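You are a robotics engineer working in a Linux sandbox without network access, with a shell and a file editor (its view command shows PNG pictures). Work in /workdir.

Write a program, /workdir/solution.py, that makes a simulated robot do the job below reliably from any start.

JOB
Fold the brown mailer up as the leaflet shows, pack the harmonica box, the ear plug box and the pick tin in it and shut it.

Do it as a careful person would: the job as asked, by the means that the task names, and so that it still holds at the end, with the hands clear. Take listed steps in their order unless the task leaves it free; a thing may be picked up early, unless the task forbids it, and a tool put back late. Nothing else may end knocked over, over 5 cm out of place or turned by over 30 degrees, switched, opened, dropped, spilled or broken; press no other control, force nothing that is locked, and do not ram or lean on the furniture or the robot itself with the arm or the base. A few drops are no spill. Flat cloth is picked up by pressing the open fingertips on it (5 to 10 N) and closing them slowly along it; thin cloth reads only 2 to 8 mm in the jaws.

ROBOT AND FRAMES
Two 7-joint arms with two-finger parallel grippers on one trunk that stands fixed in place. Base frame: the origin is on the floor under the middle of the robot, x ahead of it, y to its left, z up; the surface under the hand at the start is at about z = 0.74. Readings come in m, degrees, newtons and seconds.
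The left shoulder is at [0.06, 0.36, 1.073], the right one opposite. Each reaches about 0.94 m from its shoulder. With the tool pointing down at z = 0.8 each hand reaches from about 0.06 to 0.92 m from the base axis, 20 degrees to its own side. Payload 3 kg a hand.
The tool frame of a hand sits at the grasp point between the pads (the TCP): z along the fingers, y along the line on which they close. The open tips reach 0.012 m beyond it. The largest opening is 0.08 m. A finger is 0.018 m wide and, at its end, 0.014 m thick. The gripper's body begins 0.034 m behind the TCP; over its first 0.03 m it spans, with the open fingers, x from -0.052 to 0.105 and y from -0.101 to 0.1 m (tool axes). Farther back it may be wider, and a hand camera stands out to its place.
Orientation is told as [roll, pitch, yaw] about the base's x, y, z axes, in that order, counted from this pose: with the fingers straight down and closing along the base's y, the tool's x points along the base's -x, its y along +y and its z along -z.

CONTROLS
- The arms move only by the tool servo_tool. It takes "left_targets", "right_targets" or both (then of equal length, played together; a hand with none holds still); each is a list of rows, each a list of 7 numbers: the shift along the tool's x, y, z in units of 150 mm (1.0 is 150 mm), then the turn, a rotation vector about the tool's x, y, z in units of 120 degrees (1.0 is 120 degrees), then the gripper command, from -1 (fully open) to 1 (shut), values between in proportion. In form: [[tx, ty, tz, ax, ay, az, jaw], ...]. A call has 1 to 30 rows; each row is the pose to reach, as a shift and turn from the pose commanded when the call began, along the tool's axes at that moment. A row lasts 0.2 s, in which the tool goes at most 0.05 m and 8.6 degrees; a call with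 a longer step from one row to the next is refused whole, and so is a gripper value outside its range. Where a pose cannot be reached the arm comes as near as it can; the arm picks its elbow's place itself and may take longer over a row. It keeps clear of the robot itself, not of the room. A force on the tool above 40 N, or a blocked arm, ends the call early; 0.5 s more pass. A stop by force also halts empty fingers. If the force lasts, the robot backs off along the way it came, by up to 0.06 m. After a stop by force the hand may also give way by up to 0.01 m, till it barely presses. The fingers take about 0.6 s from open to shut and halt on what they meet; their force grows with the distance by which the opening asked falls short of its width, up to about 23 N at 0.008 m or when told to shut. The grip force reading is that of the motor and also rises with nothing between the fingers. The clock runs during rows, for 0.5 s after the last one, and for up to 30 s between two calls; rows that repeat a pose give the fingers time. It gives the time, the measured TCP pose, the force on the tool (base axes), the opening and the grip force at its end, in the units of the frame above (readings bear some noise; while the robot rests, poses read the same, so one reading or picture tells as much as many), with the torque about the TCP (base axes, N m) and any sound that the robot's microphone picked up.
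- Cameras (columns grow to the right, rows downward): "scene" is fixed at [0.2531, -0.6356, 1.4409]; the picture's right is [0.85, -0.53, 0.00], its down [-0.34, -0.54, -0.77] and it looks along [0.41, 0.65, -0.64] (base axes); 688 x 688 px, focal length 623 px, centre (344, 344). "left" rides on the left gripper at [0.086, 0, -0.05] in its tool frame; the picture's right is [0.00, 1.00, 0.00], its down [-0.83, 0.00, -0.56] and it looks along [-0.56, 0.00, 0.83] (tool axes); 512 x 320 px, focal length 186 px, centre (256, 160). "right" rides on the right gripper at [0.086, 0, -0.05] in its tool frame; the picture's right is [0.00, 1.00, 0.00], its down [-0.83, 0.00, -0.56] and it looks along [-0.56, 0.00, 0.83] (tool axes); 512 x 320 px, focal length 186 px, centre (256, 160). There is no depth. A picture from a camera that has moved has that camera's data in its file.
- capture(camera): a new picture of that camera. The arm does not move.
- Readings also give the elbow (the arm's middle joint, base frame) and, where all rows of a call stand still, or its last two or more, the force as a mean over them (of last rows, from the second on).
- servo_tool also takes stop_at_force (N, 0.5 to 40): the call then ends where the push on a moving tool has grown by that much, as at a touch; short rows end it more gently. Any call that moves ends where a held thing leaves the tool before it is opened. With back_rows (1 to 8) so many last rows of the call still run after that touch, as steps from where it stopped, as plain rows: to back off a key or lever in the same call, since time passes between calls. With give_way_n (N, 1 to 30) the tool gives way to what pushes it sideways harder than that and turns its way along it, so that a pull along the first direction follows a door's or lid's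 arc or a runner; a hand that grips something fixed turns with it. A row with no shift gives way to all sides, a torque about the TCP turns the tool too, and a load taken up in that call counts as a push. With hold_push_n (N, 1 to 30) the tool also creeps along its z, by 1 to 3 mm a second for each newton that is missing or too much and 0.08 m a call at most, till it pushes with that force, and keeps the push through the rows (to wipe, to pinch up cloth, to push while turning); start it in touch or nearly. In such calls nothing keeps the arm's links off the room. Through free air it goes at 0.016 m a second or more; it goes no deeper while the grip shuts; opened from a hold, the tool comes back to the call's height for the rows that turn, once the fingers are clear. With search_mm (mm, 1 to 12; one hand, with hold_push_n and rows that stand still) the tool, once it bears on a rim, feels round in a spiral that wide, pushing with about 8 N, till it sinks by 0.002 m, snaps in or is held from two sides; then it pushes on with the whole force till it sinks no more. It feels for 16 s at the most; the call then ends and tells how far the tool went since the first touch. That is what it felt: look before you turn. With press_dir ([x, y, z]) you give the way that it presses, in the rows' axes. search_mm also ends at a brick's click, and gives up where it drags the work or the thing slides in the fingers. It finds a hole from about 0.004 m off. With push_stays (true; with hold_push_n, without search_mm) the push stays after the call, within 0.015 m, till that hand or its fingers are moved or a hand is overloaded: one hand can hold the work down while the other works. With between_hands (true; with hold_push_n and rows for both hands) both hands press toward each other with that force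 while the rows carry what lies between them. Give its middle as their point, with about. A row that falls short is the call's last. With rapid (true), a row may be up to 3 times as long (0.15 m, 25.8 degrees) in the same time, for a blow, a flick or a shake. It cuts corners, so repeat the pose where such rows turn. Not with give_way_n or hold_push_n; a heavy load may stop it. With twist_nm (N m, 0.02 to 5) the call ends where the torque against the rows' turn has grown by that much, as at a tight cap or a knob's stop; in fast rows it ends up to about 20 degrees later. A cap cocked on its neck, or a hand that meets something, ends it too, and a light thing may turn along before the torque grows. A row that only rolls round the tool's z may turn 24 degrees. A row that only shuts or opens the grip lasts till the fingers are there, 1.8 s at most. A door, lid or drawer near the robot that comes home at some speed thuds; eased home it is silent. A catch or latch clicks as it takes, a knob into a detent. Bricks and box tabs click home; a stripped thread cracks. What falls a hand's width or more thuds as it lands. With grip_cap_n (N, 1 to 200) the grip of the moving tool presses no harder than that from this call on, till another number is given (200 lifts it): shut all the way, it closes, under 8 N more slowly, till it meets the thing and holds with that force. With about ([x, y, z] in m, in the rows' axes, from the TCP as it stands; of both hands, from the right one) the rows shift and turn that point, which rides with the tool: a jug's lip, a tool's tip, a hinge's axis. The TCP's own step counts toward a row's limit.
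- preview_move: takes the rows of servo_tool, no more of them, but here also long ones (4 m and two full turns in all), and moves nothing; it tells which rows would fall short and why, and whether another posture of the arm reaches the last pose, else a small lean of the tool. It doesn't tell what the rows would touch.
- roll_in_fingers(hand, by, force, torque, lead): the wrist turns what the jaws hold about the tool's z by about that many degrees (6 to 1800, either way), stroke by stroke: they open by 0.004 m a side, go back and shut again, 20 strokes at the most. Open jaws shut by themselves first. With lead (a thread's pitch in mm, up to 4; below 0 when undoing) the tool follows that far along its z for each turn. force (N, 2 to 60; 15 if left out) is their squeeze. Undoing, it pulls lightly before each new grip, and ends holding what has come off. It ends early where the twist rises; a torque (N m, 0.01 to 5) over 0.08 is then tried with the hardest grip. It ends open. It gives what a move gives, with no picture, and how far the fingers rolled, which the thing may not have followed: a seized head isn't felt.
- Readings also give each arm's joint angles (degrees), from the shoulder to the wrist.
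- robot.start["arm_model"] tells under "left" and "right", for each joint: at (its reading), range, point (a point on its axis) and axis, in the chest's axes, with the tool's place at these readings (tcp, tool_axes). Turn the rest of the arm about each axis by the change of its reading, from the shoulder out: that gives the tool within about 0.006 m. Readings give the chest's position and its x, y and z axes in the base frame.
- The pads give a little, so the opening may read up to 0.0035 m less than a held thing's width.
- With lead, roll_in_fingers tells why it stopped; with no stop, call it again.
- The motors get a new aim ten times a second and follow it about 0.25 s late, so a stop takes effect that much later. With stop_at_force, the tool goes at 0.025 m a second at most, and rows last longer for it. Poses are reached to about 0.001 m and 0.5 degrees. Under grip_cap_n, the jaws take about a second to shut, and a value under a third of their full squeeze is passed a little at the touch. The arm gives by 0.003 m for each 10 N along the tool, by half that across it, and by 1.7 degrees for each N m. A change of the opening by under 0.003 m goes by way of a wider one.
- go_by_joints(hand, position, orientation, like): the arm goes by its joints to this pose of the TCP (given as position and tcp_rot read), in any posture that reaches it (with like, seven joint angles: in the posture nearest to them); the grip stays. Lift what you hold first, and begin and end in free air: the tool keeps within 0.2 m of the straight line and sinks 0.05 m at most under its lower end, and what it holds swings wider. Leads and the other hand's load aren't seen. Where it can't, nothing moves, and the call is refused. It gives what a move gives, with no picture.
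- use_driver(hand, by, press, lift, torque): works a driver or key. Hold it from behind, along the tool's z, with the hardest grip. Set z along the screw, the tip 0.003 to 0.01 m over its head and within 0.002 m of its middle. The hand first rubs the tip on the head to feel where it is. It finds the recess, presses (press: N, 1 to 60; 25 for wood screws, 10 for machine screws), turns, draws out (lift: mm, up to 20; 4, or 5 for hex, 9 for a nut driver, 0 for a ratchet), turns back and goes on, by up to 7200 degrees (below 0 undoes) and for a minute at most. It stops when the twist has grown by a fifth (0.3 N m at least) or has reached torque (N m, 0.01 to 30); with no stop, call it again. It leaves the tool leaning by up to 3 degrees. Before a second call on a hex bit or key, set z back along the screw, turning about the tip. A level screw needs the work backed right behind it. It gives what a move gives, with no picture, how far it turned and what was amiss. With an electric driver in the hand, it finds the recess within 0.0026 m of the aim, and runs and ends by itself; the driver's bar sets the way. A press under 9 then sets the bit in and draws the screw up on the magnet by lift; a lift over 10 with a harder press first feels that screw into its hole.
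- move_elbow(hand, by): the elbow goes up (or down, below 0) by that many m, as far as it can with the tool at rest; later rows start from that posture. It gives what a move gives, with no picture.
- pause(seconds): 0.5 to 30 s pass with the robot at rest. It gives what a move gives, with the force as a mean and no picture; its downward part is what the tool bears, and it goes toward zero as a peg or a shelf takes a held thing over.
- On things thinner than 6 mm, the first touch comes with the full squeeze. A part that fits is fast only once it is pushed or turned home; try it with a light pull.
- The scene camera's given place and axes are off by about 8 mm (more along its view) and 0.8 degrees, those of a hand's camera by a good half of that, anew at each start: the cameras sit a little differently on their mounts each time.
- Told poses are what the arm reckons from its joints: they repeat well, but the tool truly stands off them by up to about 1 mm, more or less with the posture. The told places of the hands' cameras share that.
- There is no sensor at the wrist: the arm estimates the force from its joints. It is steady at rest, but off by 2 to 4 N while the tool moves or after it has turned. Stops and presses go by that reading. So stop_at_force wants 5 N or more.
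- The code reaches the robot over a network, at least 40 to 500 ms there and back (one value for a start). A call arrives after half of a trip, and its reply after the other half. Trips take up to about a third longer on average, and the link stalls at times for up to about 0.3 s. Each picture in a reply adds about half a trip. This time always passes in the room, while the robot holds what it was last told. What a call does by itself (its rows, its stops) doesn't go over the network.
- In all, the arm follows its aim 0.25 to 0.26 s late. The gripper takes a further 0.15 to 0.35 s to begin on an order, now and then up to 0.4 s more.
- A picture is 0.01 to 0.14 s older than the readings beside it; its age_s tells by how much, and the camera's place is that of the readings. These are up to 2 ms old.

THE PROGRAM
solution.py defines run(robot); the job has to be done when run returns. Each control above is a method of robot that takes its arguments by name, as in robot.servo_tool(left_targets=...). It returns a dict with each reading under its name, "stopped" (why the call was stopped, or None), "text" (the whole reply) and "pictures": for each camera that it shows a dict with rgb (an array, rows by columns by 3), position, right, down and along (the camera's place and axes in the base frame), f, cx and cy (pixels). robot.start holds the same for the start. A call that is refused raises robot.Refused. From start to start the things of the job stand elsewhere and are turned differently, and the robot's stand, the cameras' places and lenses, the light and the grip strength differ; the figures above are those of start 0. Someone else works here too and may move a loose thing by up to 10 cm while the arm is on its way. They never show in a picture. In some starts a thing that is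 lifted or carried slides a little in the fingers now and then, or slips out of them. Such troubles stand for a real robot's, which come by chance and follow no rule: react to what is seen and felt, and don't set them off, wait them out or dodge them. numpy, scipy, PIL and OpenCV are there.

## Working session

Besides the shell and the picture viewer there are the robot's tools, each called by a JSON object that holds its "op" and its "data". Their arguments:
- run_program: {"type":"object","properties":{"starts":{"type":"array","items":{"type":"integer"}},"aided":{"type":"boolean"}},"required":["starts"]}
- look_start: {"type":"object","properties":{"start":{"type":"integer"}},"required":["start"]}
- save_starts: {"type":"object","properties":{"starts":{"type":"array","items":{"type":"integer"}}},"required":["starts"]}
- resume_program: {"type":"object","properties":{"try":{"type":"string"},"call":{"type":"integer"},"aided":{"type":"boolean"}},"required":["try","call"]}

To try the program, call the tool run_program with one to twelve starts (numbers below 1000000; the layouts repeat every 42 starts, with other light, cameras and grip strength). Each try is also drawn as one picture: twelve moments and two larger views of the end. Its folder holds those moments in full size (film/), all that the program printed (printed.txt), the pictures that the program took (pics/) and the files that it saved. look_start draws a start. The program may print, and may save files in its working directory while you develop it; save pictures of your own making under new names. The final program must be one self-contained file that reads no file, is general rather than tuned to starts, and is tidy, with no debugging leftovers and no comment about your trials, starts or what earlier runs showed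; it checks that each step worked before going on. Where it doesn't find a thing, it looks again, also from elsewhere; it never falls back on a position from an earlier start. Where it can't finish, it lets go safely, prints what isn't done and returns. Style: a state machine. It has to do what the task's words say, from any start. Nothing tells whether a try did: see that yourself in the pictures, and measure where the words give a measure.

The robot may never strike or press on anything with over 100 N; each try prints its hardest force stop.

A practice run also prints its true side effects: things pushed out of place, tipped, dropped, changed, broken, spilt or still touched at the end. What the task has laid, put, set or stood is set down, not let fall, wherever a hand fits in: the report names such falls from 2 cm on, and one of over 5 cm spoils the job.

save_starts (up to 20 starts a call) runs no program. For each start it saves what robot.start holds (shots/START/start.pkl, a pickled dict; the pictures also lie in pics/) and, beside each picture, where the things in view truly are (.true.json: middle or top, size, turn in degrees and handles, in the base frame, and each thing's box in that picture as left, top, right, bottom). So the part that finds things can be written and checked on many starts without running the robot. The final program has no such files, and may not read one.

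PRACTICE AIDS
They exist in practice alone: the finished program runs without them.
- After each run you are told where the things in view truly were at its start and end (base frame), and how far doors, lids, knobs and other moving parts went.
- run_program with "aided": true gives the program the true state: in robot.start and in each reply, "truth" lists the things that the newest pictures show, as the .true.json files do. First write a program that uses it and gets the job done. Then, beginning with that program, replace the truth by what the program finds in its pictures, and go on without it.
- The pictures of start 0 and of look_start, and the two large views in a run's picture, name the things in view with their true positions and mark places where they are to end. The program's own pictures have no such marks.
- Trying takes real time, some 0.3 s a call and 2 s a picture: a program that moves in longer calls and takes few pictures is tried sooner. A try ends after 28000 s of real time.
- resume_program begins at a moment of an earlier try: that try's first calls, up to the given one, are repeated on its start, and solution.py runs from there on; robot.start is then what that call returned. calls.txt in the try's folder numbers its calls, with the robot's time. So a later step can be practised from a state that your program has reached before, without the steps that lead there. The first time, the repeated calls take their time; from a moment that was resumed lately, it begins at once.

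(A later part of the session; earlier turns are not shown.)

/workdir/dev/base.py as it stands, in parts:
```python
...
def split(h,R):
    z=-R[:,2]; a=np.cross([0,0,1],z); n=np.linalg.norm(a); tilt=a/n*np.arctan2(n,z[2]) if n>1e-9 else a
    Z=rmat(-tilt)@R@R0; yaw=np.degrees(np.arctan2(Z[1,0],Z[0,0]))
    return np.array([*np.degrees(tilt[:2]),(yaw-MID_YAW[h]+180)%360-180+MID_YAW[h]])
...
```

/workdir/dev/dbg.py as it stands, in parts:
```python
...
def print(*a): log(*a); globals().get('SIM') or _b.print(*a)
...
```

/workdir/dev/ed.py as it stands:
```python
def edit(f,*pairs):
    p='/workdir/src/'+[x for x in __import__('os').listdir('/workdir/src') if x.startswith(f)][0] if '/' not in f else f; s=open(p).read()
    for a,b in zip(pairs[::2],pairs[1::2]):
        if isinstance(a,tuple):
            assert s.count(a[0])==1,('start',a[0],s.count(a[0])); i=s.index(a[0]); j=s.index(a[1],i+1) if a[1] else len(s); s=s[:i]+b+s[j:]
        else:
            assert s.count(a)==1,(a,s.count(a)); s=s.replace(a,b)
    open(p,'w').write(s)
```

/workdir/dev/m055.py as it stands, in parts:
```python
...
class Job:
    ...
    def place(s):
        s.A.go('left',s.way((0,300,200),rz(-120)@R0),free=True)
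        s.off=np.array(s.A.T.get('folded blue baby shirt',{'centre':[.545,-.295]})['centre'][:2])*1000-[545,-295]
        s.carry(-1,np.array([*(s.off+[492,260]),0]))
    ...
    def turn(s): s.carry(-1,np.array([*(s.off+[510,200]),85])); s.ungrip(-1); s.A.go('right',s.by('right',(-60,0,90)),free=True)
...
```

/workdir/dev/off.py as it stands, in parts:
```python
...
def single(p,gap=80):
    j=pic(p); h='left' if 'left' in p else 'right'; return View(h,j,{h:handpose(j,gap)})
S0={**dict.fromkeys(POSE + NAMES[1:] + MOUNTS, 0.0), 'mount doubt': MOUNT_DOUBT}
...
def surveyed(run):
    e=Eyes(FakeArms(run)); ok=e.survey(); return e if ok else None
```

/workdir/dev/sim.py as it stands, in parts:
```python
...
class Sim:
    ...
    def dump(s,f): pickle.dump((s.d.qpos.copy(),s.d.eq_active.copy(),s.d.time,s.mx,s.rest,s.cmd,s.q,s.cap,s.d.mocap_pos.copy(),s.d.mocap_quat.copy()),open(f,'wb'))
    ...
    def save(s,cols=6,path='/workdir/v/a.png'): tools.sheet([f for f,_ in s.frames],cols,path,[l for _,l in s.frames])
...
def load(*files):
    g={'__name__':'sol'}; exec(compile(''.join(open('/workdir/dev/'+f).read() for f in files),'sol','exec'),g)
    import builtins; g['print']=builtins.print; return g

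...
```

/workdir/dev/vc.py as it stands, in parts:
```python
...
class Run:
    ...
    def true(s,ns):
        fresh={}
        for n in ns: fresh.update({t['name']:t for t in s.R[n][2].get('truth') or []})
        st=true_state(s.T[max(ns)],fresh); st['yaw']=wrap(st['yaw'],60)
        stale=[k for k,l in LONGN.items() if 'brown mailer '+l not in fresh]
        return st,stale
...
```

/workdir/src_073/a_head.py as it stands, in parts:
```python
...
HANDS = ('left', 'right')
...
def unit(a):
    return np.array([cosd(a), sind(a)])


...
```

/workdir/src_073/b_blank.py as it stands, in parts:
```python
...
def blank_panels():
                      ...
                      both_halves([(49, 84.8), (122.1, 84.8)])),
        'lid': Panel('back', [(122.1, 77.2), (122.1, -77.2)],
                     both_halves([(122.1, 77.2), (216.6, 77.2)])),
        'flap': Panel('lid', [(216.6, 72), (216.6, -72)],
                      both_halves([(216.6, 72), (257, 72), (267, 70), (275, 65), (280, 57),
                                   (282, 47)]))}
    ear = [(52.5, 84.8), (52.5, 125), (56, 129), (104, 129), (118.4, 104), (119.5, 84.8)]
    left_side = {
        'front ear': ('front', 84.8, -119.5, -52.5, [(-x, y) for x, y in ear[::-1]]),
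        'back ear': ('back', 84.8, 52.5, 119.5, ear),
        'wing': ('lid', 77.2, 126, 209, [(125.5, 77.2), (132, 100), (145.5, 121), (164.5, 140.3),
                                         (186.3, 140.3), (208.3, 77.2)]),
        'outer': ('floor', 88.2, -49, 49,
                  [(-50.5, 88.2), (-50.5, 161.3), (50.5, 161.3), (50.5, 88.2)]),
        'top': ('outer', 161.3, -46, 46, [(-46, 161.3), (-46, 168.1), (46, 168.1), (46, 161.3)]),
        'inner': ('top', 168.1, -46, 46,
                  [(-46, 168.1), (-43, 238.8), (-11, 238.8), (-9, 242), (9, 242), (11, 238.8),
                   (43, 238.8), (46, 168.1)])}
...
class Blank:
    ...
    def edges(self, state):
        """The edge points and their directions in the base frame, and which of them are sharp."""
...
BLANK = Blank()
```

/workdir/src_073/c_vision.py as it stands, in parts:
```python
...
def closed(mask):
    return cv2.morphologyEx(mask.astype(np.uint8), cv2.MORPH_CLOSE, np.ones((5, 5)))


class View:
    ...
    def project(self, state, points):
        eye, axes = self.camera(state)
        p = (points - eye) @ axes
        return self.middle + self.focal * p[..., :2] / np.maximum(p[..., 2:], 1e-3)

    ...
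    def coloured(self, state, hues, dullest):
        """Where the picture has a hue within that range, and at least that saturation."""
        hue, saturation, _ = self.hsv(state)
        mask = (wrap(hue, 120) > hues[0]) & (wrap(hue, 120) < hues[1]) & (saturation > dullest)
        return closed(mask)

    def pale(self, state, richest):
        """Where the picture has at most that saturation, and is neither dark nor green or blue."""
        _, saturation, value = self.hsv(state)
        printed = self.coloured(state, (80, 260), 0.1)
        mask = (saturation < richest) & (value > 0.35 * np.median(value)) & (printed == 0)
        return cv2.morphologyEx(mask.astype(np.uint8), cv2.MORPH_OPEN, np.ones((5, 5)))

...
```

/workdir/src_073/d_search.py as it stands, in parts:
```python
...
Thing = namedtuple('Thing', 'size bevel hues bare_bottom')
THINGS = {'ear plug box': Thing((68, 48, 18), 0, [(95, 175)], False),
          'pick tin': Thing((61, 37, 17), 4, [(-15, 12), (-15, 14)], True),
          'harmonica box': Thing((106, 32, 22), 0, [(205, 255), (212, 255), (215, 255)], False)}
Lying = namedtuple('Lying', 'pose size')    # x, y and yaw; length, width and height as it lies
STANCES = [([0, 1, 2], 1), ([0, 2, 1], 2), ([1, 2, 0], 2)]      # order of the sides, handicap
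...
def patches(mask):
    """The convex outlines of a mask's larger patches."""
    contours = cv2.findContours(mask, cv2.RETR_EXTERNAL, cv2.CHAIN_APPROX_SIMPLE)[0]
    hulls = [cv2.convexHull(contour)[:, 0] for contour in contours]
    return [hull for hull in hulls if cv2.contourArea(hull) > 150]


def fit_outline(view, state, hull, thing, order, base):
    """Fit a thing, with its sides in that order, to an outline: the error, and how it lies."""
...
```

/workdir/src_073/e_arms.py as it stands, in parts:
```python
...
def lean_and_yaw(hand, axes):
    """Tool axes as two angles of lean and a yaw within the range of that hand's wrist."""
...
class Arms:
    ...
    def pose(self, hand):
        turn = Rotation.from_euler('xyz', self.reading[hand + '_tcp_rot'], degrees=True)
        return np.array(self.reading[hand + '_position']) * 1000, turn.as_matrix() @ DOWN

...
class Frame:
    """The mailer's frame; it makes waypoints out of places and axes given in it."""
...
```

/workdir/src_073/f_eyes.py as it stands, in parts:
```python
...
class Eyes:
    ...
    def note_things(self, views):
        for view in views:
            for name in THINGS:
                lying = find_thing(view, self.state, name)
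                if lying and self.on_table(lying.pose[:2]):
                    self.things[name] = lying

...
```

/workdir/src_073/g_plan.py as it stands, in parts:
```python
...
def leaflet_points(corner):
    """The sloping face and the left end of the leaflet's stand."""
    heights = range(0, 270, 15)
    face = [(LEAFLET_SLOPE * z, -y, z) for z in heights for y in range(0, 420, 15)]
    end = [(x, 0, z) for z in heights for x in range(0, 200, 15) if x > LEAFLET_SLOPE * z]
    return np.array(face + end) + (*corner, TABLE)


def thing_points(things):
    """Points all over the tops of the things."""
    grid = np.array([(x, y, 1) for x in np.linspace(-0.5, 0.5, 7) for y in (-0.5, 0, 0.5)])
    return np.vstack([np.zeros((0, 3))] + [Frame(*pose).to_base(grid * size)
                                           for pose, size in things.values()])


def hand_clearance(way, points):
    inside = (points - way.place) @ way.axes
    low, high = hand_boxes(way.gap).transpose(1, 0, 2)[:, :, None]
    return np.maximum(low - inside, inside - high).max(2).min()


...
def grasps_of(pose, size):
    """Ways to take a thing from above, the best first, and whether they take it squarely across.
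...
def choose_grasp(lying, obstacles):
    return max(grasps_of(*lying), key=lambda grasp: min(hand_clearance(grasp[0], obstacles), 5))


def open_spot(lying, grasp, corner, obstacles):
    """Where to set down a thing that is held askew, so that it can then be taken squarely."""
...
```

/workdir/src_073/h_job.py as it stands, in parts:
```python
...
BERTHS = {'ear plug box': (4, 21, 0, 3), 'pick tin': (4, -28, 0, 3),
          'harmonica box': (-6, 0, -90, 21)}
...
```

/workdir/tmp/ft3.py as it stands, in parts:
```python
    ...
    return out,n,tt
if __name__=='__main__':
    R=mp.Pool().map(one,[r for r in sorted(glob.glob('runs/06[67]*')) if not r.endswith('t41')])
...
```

View /workdir/tmp/h239.png

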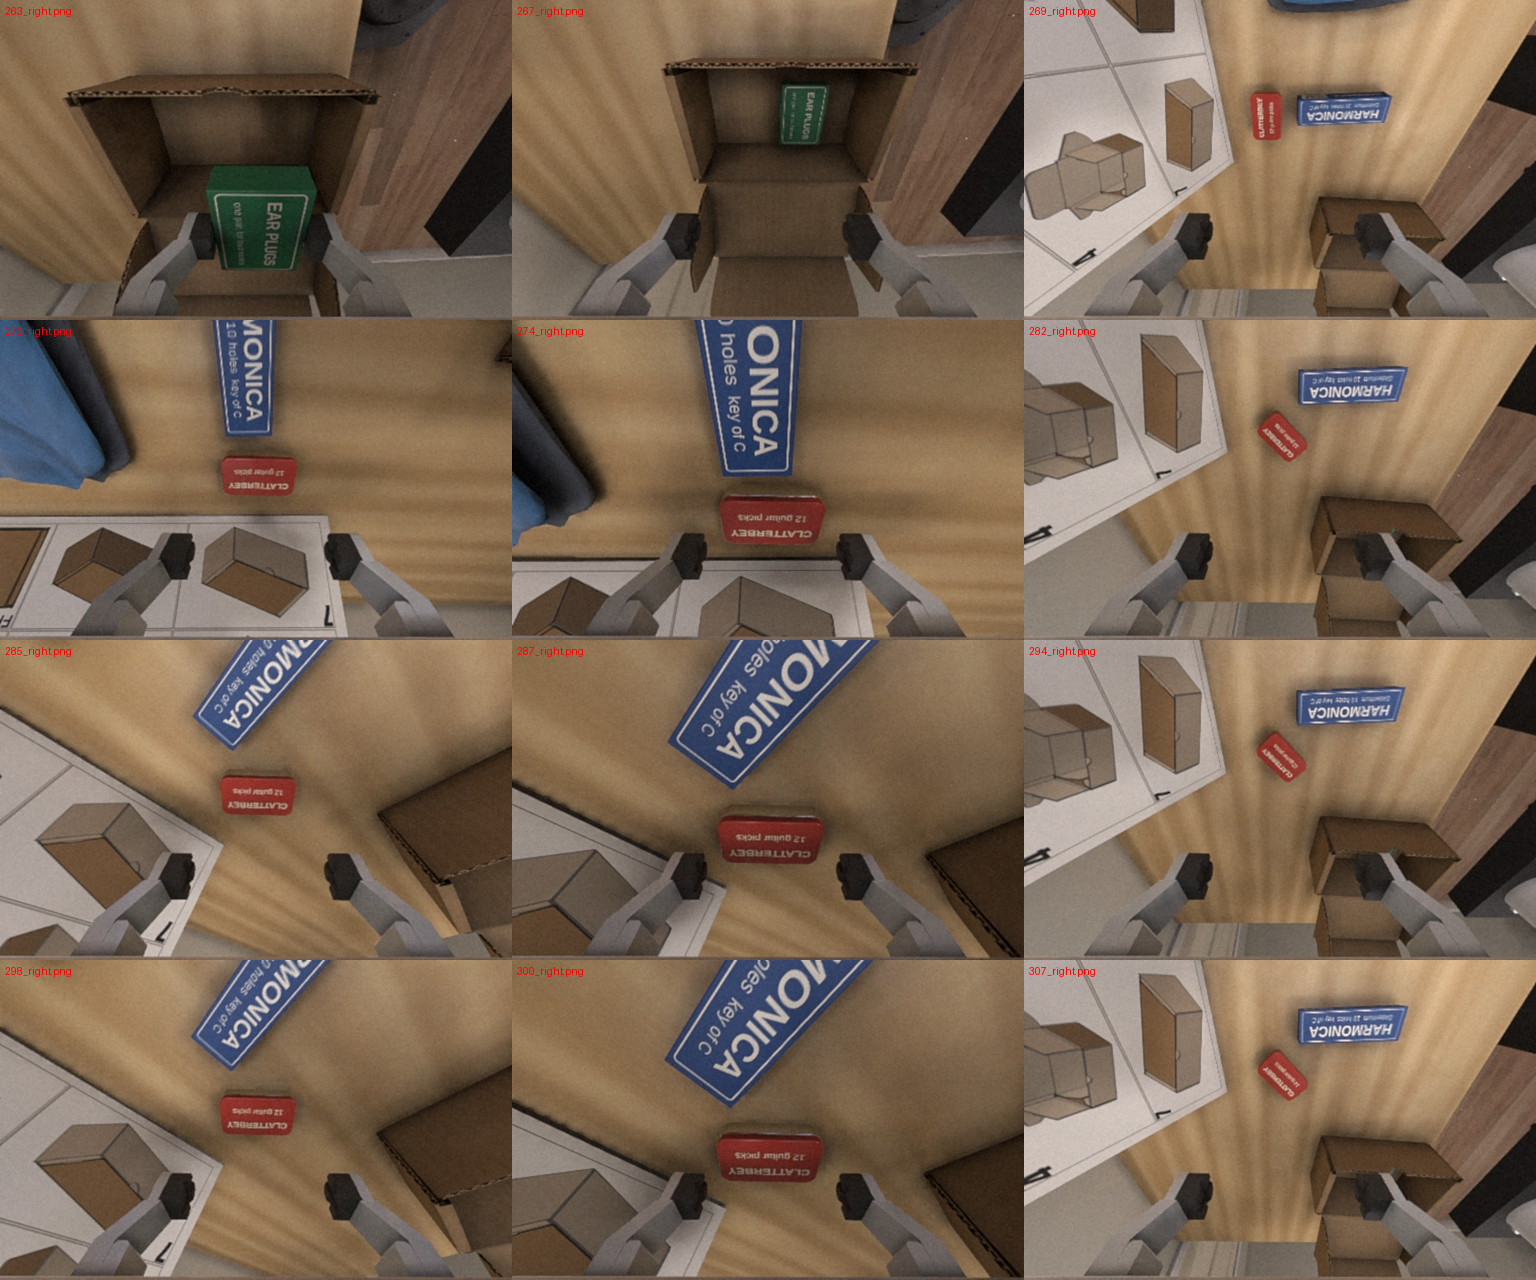

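```bash
cd /workdir && cat > tmp/os1.py <<'E'
from off import *
import pickle
np.set_printoptions(precision=1,suppress=True,linewidth=200)
run='runs/073_start269'; e=surveyed(run)
BOX={'front':88,'back':87,'lid':-70,'flap':67}
for h in HANDS: BOX.update({h+' front ear':90,h+' back ear':90,h+' wing':90,h+' outer':90,h+' top':90,h+' inner':90})
e.state.update(BOX,x=508,y=201,yaw=85); print(e.table_corner,e.leaflet)
e.things.pop('ear plug box'); e.note_things([single(run+'/pics/282_right.png')]); print(e.things)
ly=e.things['pick tin']; parts={'leaf':leaflet_points(e.leaflet),'things':thing_points({k:v for k,v in e.things.items() if k!='pick tin'}),'box':BLANK.edges(e.state)[0]}
obs=np.vstack(list(parts.values()))
for g,sq in grasps_of(*ly): print(sq,g.gap,lean_and_yaw('right',g.axes),{k:round(hand_clearance(g,p),1) for k,p in parts.items()})
g,sq=choose_grasp(ly,obs); s=open_spot(ly,g,e.table_corner,obs); print(s.place,lean_and_yaw('right',s.axes))
pickle.dump((e.state,e.table_corner,e.leaflet),open('tmp/os1.pkl','wb'))
E
dev/py tmp/os1.py
```

```text
[400. 532.] [728.  70.]
{'pick tin': Lying(pose=array([652.8,  42.1, 135.5]), size=array([61, 37, 17])), 'harmonica box': Lying(pose=array([584.3, -18.1,   2.4]), size=array([106,  32,  22]))}
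True 61 [  0.   -0.  -44.5] {'leaf': np.float64(23.0), 'things': np.float64(4.0), 'box': np.float64(10.9)}
True 61 [  0.   -0.  135.5] {'leaf': np.float64(11.1), 'things': np.float64(4.0), 'box': np.float64(61.3)}
True 49 [  0.   -0.  -44.5] {'leaf': np.float64(23.0), 'things': np.float64(4.0), 'box': np.float64(10.9)}
True 49 [  0.   -0.  135.5] {'leaf': np.float64(11.1), 'things': np.float64(4.0), 'box': np.float64(61.3)}
False 73 [ 0.  -0.  45.5] {'leaf': np.float64(11.2), 'things': np.float64(28.0), 'box': np.float64(10.3)}
False 80 [  0.   -0.  -22.5] {'leaf': np.float64(34.0), 'things': np.float64(-4.0), 'box': np.float64(38.2)}
False 80 [  0.   -0.  157.5] {'leaf': np.float64(5.0), 'things': np.float64(-4.0), 'box': np.float64(49.5)}
False 80 [  0.   -0.  113.5] {'leaf': np.float64(6.3), 'things': np.float64(8.4), 'box': np.float64(64.2)}
[480. -18. 759.] [ 0. -0. 45.]
```

```bash
cd /workdir && sed -i "s/^e.things.pop('ear plug box'); //" tmp/os1.py && dev/py tmp/os1.py | tail -1; dev/py -c "
import pickle,numpy as np
np.set_printoptions(precision=0,suppress=True,linewidth=200)
D=pickle.load(open('tmp/surveys.pkl','rb')); k=list(D)[-1]; print(len(D),{a:b for a,b in D[k].items() if a!='state'})
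print(len({int(r.split('start')[1])%42 for r in D}))
"; ls shots | wc -l; ls shots/0 shots/0/pics; python3 -c "
import json; j=json.load(open('/workdir/shots/0/pics/000_scene.true.json')); 
for t in (j if isinstance(j,list) else j.get('things',j)):
    if 'mailer ' not in t['name'] or 'leaf' in t['name']: print(t)" | cut -c1-250
```

```text
[655.  42. 759.] [ 0. -0. 45.]
63 {'corner': array([300., 712.]), 'leaflet': array([640., 246.]), 'things': {'ear plug box': array([354.,  18.,  38.]), 'pick tin': array([628.,  71.,  44.]), 'harmonica box': array([494., -88., 158.])}}
39
40
shots/0:
pics
start.pkl

shots/0/pics:
000_left.json
000_left.png
000_left.true.json
000_right.json
000_right.png
000_right.true.json
000_scene.json
000_scene.png
000_scene.true.json
{'name': 'brown mailer', 'centre': [0.583, 0.185, 0.741], 'size': [0.176, 0.098, 0.003], 'yaw': -97.0, 'tilt': 0, 'foot_top_z': [0.74, 0.743], 'box': [217, 303, 300, 375]}
{'name': 'harmonica box', 'centre': [0.572, -0.14, 0.751], 'size': [0.106, 0.032, 0.022], 'yaw': -24.0, 'tilt': 0, 'foot_top_z': [0.74, 0.762], 'box': [310, 438, 386, 472]}
{'name': 'ear plug box', 'centre': [0.443, -0.058, 0.749], 'size': [0.068, 0.048, 0.018], 'yaw': 54.0, 'tilt': 0, 'foot_top_z': [0.74, 0.758], 'box': [220, 432, 263, 478]}
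{'name': 'pick tin', 'centre': [0.666, -0.052, 0.748], 'size': [0.061, 0.037, 0.017], 'yaw': 38.0, 'tilt': 0, 'foot_top_z': [0.74, 0.757], 'box': [353, 378, 384, 414]}
{'name': 'folded blue baby shirt', 'centre': [0.595, -0.295, 0.77], 'size': [0.163, 0.178, 0.02], 'yaw': -89.0, 'tilt': 0, 'foot_top_z': [0.76, 0.78], 'box': [350, 458, 510, 592]}
{'name': 'folded grey baby shirt', 'centre': [0.603, -0.292, 0.75], 'size': [0.163, 0.178, 0.02], 'yaw': -91.0, 'tilt': 0, 'foot_top_z': [0.738, 0.762], 'box': [355, 528, 507, 593]}
{'name': 'mailer leaflet', 'centre': [0.84, -0.257, 0.873], 'size': [0.42, 0.193, 0.265], 'yaw': -89.0, 'tilt': 0, 'foot_top_z': [0.74, 1.005], 'box': [405, 214, 688, 578]}
```

```bash
cd /workdir && cat > tmp/mc.py <<'E'
from off import *
import pickle, time, multiprocessing as mp
np.set_printoptions(precision=0,suppress=True,linewidth=200)
D=pickle.load(open('tmp/surveys.pkl','rb')); K=[k for k in D if len(D[k]['things'])==3]
BOX={'front':88,'back':87,'lid':-70,'flap':67}
for h in HANDS: BOX.update({h+' front ear':90,h+' back ear':90,h+' wing':90,h+' outer':90,h+' top':90,h+' inner':90})
def rect(l): return (tuple(map(float,l.pose[:2])),(float(l.size[0])+16,float(l.size[1])+16),float(l.pose[2]))
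def one(seed):
    g=np.random.default_rng(seed); d=D[K[seed%len(K)]]; c,lf=d['corner'],d['leaflet']
    T={n:Lying(p+g.normal(0,1,3)*(2,2,2),np.array(THINGS[n].size)) for n,p in d['things'].items()}
    if seed>=len(K):
      for n in T:
        for _ in range(50):
            l=T[n]._replace(pose=T[n].pose+np.r_[g.uniform(0,100 if n==list(T)[seed%3] else 25)*unit(g.uniform(0,360)),g.uniform(-90,90)*(0.3 if 'harm' in n else 1)])
            P=thing_points({0:l})
            if P[:,0].min()>c[0]+15 and P[:,0].max()<lf[0]-15 and c[1]-640<P[:,1].min() and l.pose[1]<c[1]-400 and l.pose[1]<110 and not any(cv2.rotatedRectangleIntersection(rect(l),rect(T[o]))[0] for o in T if o!=n): T[n]=l; break
    x=max(480,c[0]+110); y=min(max([200]+[p[1]+170 for p,_ in T.values()]),-360+np.sqrt(785**2-(x-32)**2))
    box=BLANK.edges({**S0,**BOX,'x':x,'y':y,'yaw':85})[0]; out=[]; fr=Frame(x,y,85); tm=0
    for n in BERTHS:
        h=''
        for k in range(5):
            ly=T[n]; obs=np.vstack([leaflet_points(lf),thing_points({o:v for o,v in T.items() if o!=n}),box]); gr,sq=choose_grasp(ly,obs); cl=hand_clearance(gr,obs)
            if hand_clearance(gr,box)<5:
                a,b,_=(ly.pose-fr.pose)@fr.turn; T[n]=ly._replace(pose=ly.pose-(175+a)*fr.turn[:,0]); h+='d'; continue
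            if cl<0: h+=f'({cl:.0f})'
            if sq: h+='P'; break
            t0=time.process_time(); s=open_spot(ly,gr,c,obs); tm=time.process_time()-t0; h+='m'
            T[n]=ly._replace(pose=np.r_[s.place[:2],ly.pose[2]+lean_and_yaw('right',s.axes)[2]-lean_and_yaw('right',gr.axes)[2]]+g.normal(0,2,3))
        out.append(h); T.pop(n)
    return seed,out,tm
if __name__=='__main__':
    R=mp.Pool().map(one,range(int(sys.argv[1])))
    for i,n in enumerate(BERTHS): print(n,Counter(r[1][i] for r in R).most_common(14))
    print('bad',[r[:2] for r in R if not all(h.endswith('P') for h in r[1])][:10],max(r[2] for r in R))
E
time dev/py tmp/mc.py 1000
```

```text
ear plug box [('P', 986), ('mP', 14)]
pick tin [('P', 682), ('mP', 303), ('(-7)mP', 12), ('(-8)mP', 1), ('mmP', 1), ('(-10)mP', 1)]
harmonica box [('P', 994), ('mP', 6)]
bad [] 0.654957183999997
real	2m8.194s
user	3m56.215s
sys	0m0.141s
```

```bash
cd /workdir && sed -i "s/if cl<0: h+=f'({cl:.0f})'/if cl<0: h+=f'({cl:.0f})'; print(seed,n,ly.pose-(*lf,0),'leaf',round(hand_clearance(gr,leaflet_points(lf))),'harm',T['harmonica box'].pose-(*ly.pose[:2],0),[round(hand_clearance(q,obs)) for q,_ in grasps_of(*ly)])/" tmp/mc.py && dev/py tmp/mc.py 600 | head -20
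```

```text
58 pick tin [ -15. -177.   44.] leaf -7 harm [-130. -157.  157.] [-19, -19, -21, -22, -7]
176 pick tin [  -9. -176.   39.] leaf -7 harm [-139. -159.  156.] [-22, -22, -22, -22, -7, -7]
412 pick tin [ -16. -176.   43.] leaf -7 harm [-131. -159.  158.] [-18, -18, -21, -22, -7]
530 pick tin [ -11. -179.   41.] leaf -7 harm [-138. -156.  159.] [-21, -21, -22, -22, -7, -7]
117 pick tin [  -9. -176.   43.] leaf -8 harm [-136. -158.  156.] [-22, -22, -22, -21, -8]
294 pick tin [ -11. -173.   42.] leaf -7 harm [-136. -163.  160.] [-21, -21, -24, -22, -7]
353 pick tin [ -10. -178.   41.] leaf -7 harm [-136. -156.  157.] [-21, -21, -22, -22, -7, -7]
471 pick tin [ -11. -174.   43.] leaf -7 harm [-134. -156.  159.] [-21, -21, -23, -21, -7]
ear plug box [('P', 593), ('mP', 7)]
pick tin [('P', 408), ('mP', 183), ('(-7)mP', 7), ('(-8)mP', 1), ('mmP', 1)]
harmonica box [('P', 597), ('mP', 3)]
bad [] 0.6361351150000001
```

```bash
cd /workdir && cat > tmp/e1.py <<'E'
from ed import edit
edit('i_', """        others = {other: lying for other, lying in self.eyes.things.items() if other != name}
""", """        \"\"\"Points on the leaflet, on the box and on the things that are packed after this one.\"\"\"
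        rank = list(BERTHS).index
        others = {other: lying for other, lying in self.eyes.things.items()
                  if rank(other) > rank(name)}
""")
E
dev/py tmp/e1.py; cat > tmp/m1.py <<'E'
from off import *
import pickle
np.set_printoptions(precision=3,suppress=True,linewidth=200)
st=pickle.loads(pickle.load(open('runs/069_start206/state.pkl','rb'))[22])['eyes']['state']
o=np.zeros((4*200,6*200,3),np.uint8); th=THINGS['pick tin']
for j,n in enumerate((305,309,311,313,318,320)):
    v=single(f'runs/072_start206/pics/{n}_right.png'); c=v.project(st,np.array([332. if n<318 else 352,10,758])).astype(int)
    red=v.coloured(st,th.hues[0],0.2); M=[red]+[closed(red|v.pale(st,m)) for m in (0.24,0.32)]
    for i,im in enumerate([v.rgb]+[np.dstack([m*255]*3) for m in M]):
        o[200*i:200*i+200,200*j:200*j+200]=cv2.resize(cv2.getRectSubPix(im,(80,80),tuple(map(float,c))),(200,200),interpolation=0)
    print(n,[[round(min([fit_outline(v,st,h,th,od,0)[0] for h in patches(m) if np.linalg.norm(h.mean(0)-c)<30]+[9]),3).__float__() for od,_ in STANCES] for m in M])
Image.fromarray(o).save('tmp/m1.png')
E
dev/py tmp/m1.py
```

```text
305 [[9.0, 9.0, 9.0], [9.0, 0.192, 0.183], [9.0, 0.125, 0.112]]
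309 [[9.0, 9.0, 9.0], [9.0, 9.0, 9.0], [9.0, 9.0, 9.0]]
311 [[9.0, 0.127, 0.242], [0.07, 0.039, 0.143], [0.061, 0.028, 0.142]]
313 [[9.0, 9.0, 9.0], [9.0, 0.096, 0.063], [9.0, 0.087, 0.06]]
318 [[9.0, 9.0, 9.0], [9.0, 0.104, 0.118], [9.0, 0.09, 0.11]]
320 [[9.0, 9.0, 9.0], [9.0, 9.0, 9.0], [9.0, 0.166, 0.139]]
```

View /workdir/tmp/m1.png

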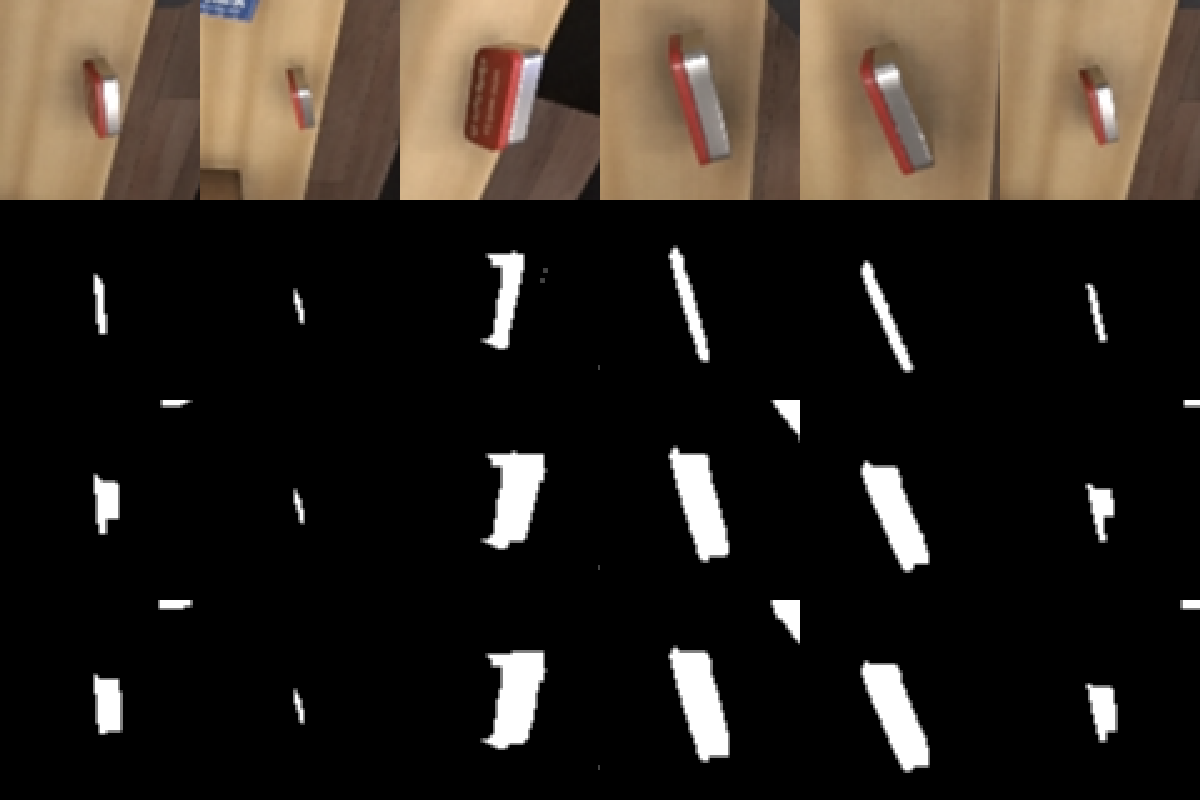

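```bash
cd /workdir && for d in 5 9 13 17; do echo depth $d; sed "s/^import pickle/import pickle,off; exec(src.replace('    ways = unit(np.arange(0, 360, 10))','    shape[:,2]=np.maximum(shape[:,2],size[2]\/2-$d); ways = unit(np.arange(0, 360, 10))'))/" tmp/m1.py > tmp/m2.py; dev/py tmp/m2.py; done
```

```text
depth 5
305 [[9.0, 9.0, 9.0], [9.0, 0.082, 0.115], [9.0, 0.055, 0.115]]
309 [[9.0, 9.0, 9.0], [9.0, 9.0, 9.0], [9.0, 9.0, 9.0]]
311 [[9.0, 0.063, 0.141], [0.059, 0.082, 0.153], [0.055, 0.079, 0.16]]
313 [[9.0, 9.0, 9.0], [9.0, 0.042, 0.119], [9.0, 0.039, 0.12]]
318 [[9.0, 9.0, 9.0], [9.0, 0.043, 0.124], [9.0, 0.037, 0.126]]
320 [[9.0, 9.0, 9.0], [9.0, 9.0, 9.0], [9.0, 0.071, 0.105]]
depth 9
305 [[9.0, 9.0, 9.0], [9.0, 0.083, 0.103], [9.0, 0.057, 0.09]]
309 [[9.0, 9.0, 9.0], [9.0, 9.0, 9.0], [9.0, 9.0, 9.0]]
311 [[9.0, 0.054, 0.129], [0.057, 0.071, 0.135], [0.053, 0.067, 0.142]]
313 [[9.0, 9.0, 9.0], [9.0, 0.046, 0.107], [9.0, 0.041, 0.107]]
318 [[9.0, 9.0, 9.0], [9.0, 0.046, 0.115], [9.0, 0.038, 0.116]]
320 [[9.0, 9.0, 9.0], [9.0, 9.0, 9.0], [9.0, 0.075, 0.085]]
depth 13
305 [[9.0, 9.0, 9.0], [9.0, 0.091, 0.094], [9.0, 0.061, 0.07]]
309 [[9.0, 9.0, 9.0], [9.0, 9.0, 9.0], [9.0, 9.0, 9.0]]
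311 [[9.0, 0.046, 0.123], [0.061, 0.062, 0.118], [0.054, 0.057, 0.125]]
313 [[9.0, 9.0, 9.0], [9.0, 0.052, 0.096], [9.0, 0.046, 0.096]]
318 [[9.0, 9.0, 9.0], [9.0, 0.053, 0.108], [9.0, 0.042, 0.108]]
320 [[9.0, 9.0, 9.0], [9.0, 9.0, 9.0], [9.0, 0.081, 0.074]]
depth 17
305 [[9.0, 9.0, 9.0], [9.0, 0.105, 0.086], [9.0, 0.066, 0.058]]
309 [[9.0, 9.0, 9.0], [9.0, 9.0, 9.0], [9.0, 9.0, 9.0]]
311 [[9.0, 0.048, 0.123], [0.07, 0.053, 0.104], [0.061, 0.048, 0.11]]
313 [[9.0, 9.0, 9.0], [9.0, 0.06, 0.087], [9.0, 0.053, 0.086]]
318 [[9.0, 9.0, 9.0], [9.0, 0.061, 0.104], [9.0, 0.05, 0.102]]
320 [[9.0, 9.0, 9.0], [9.0, 9.0, 9.0], [9.0, 0.09, 0.067]]
```

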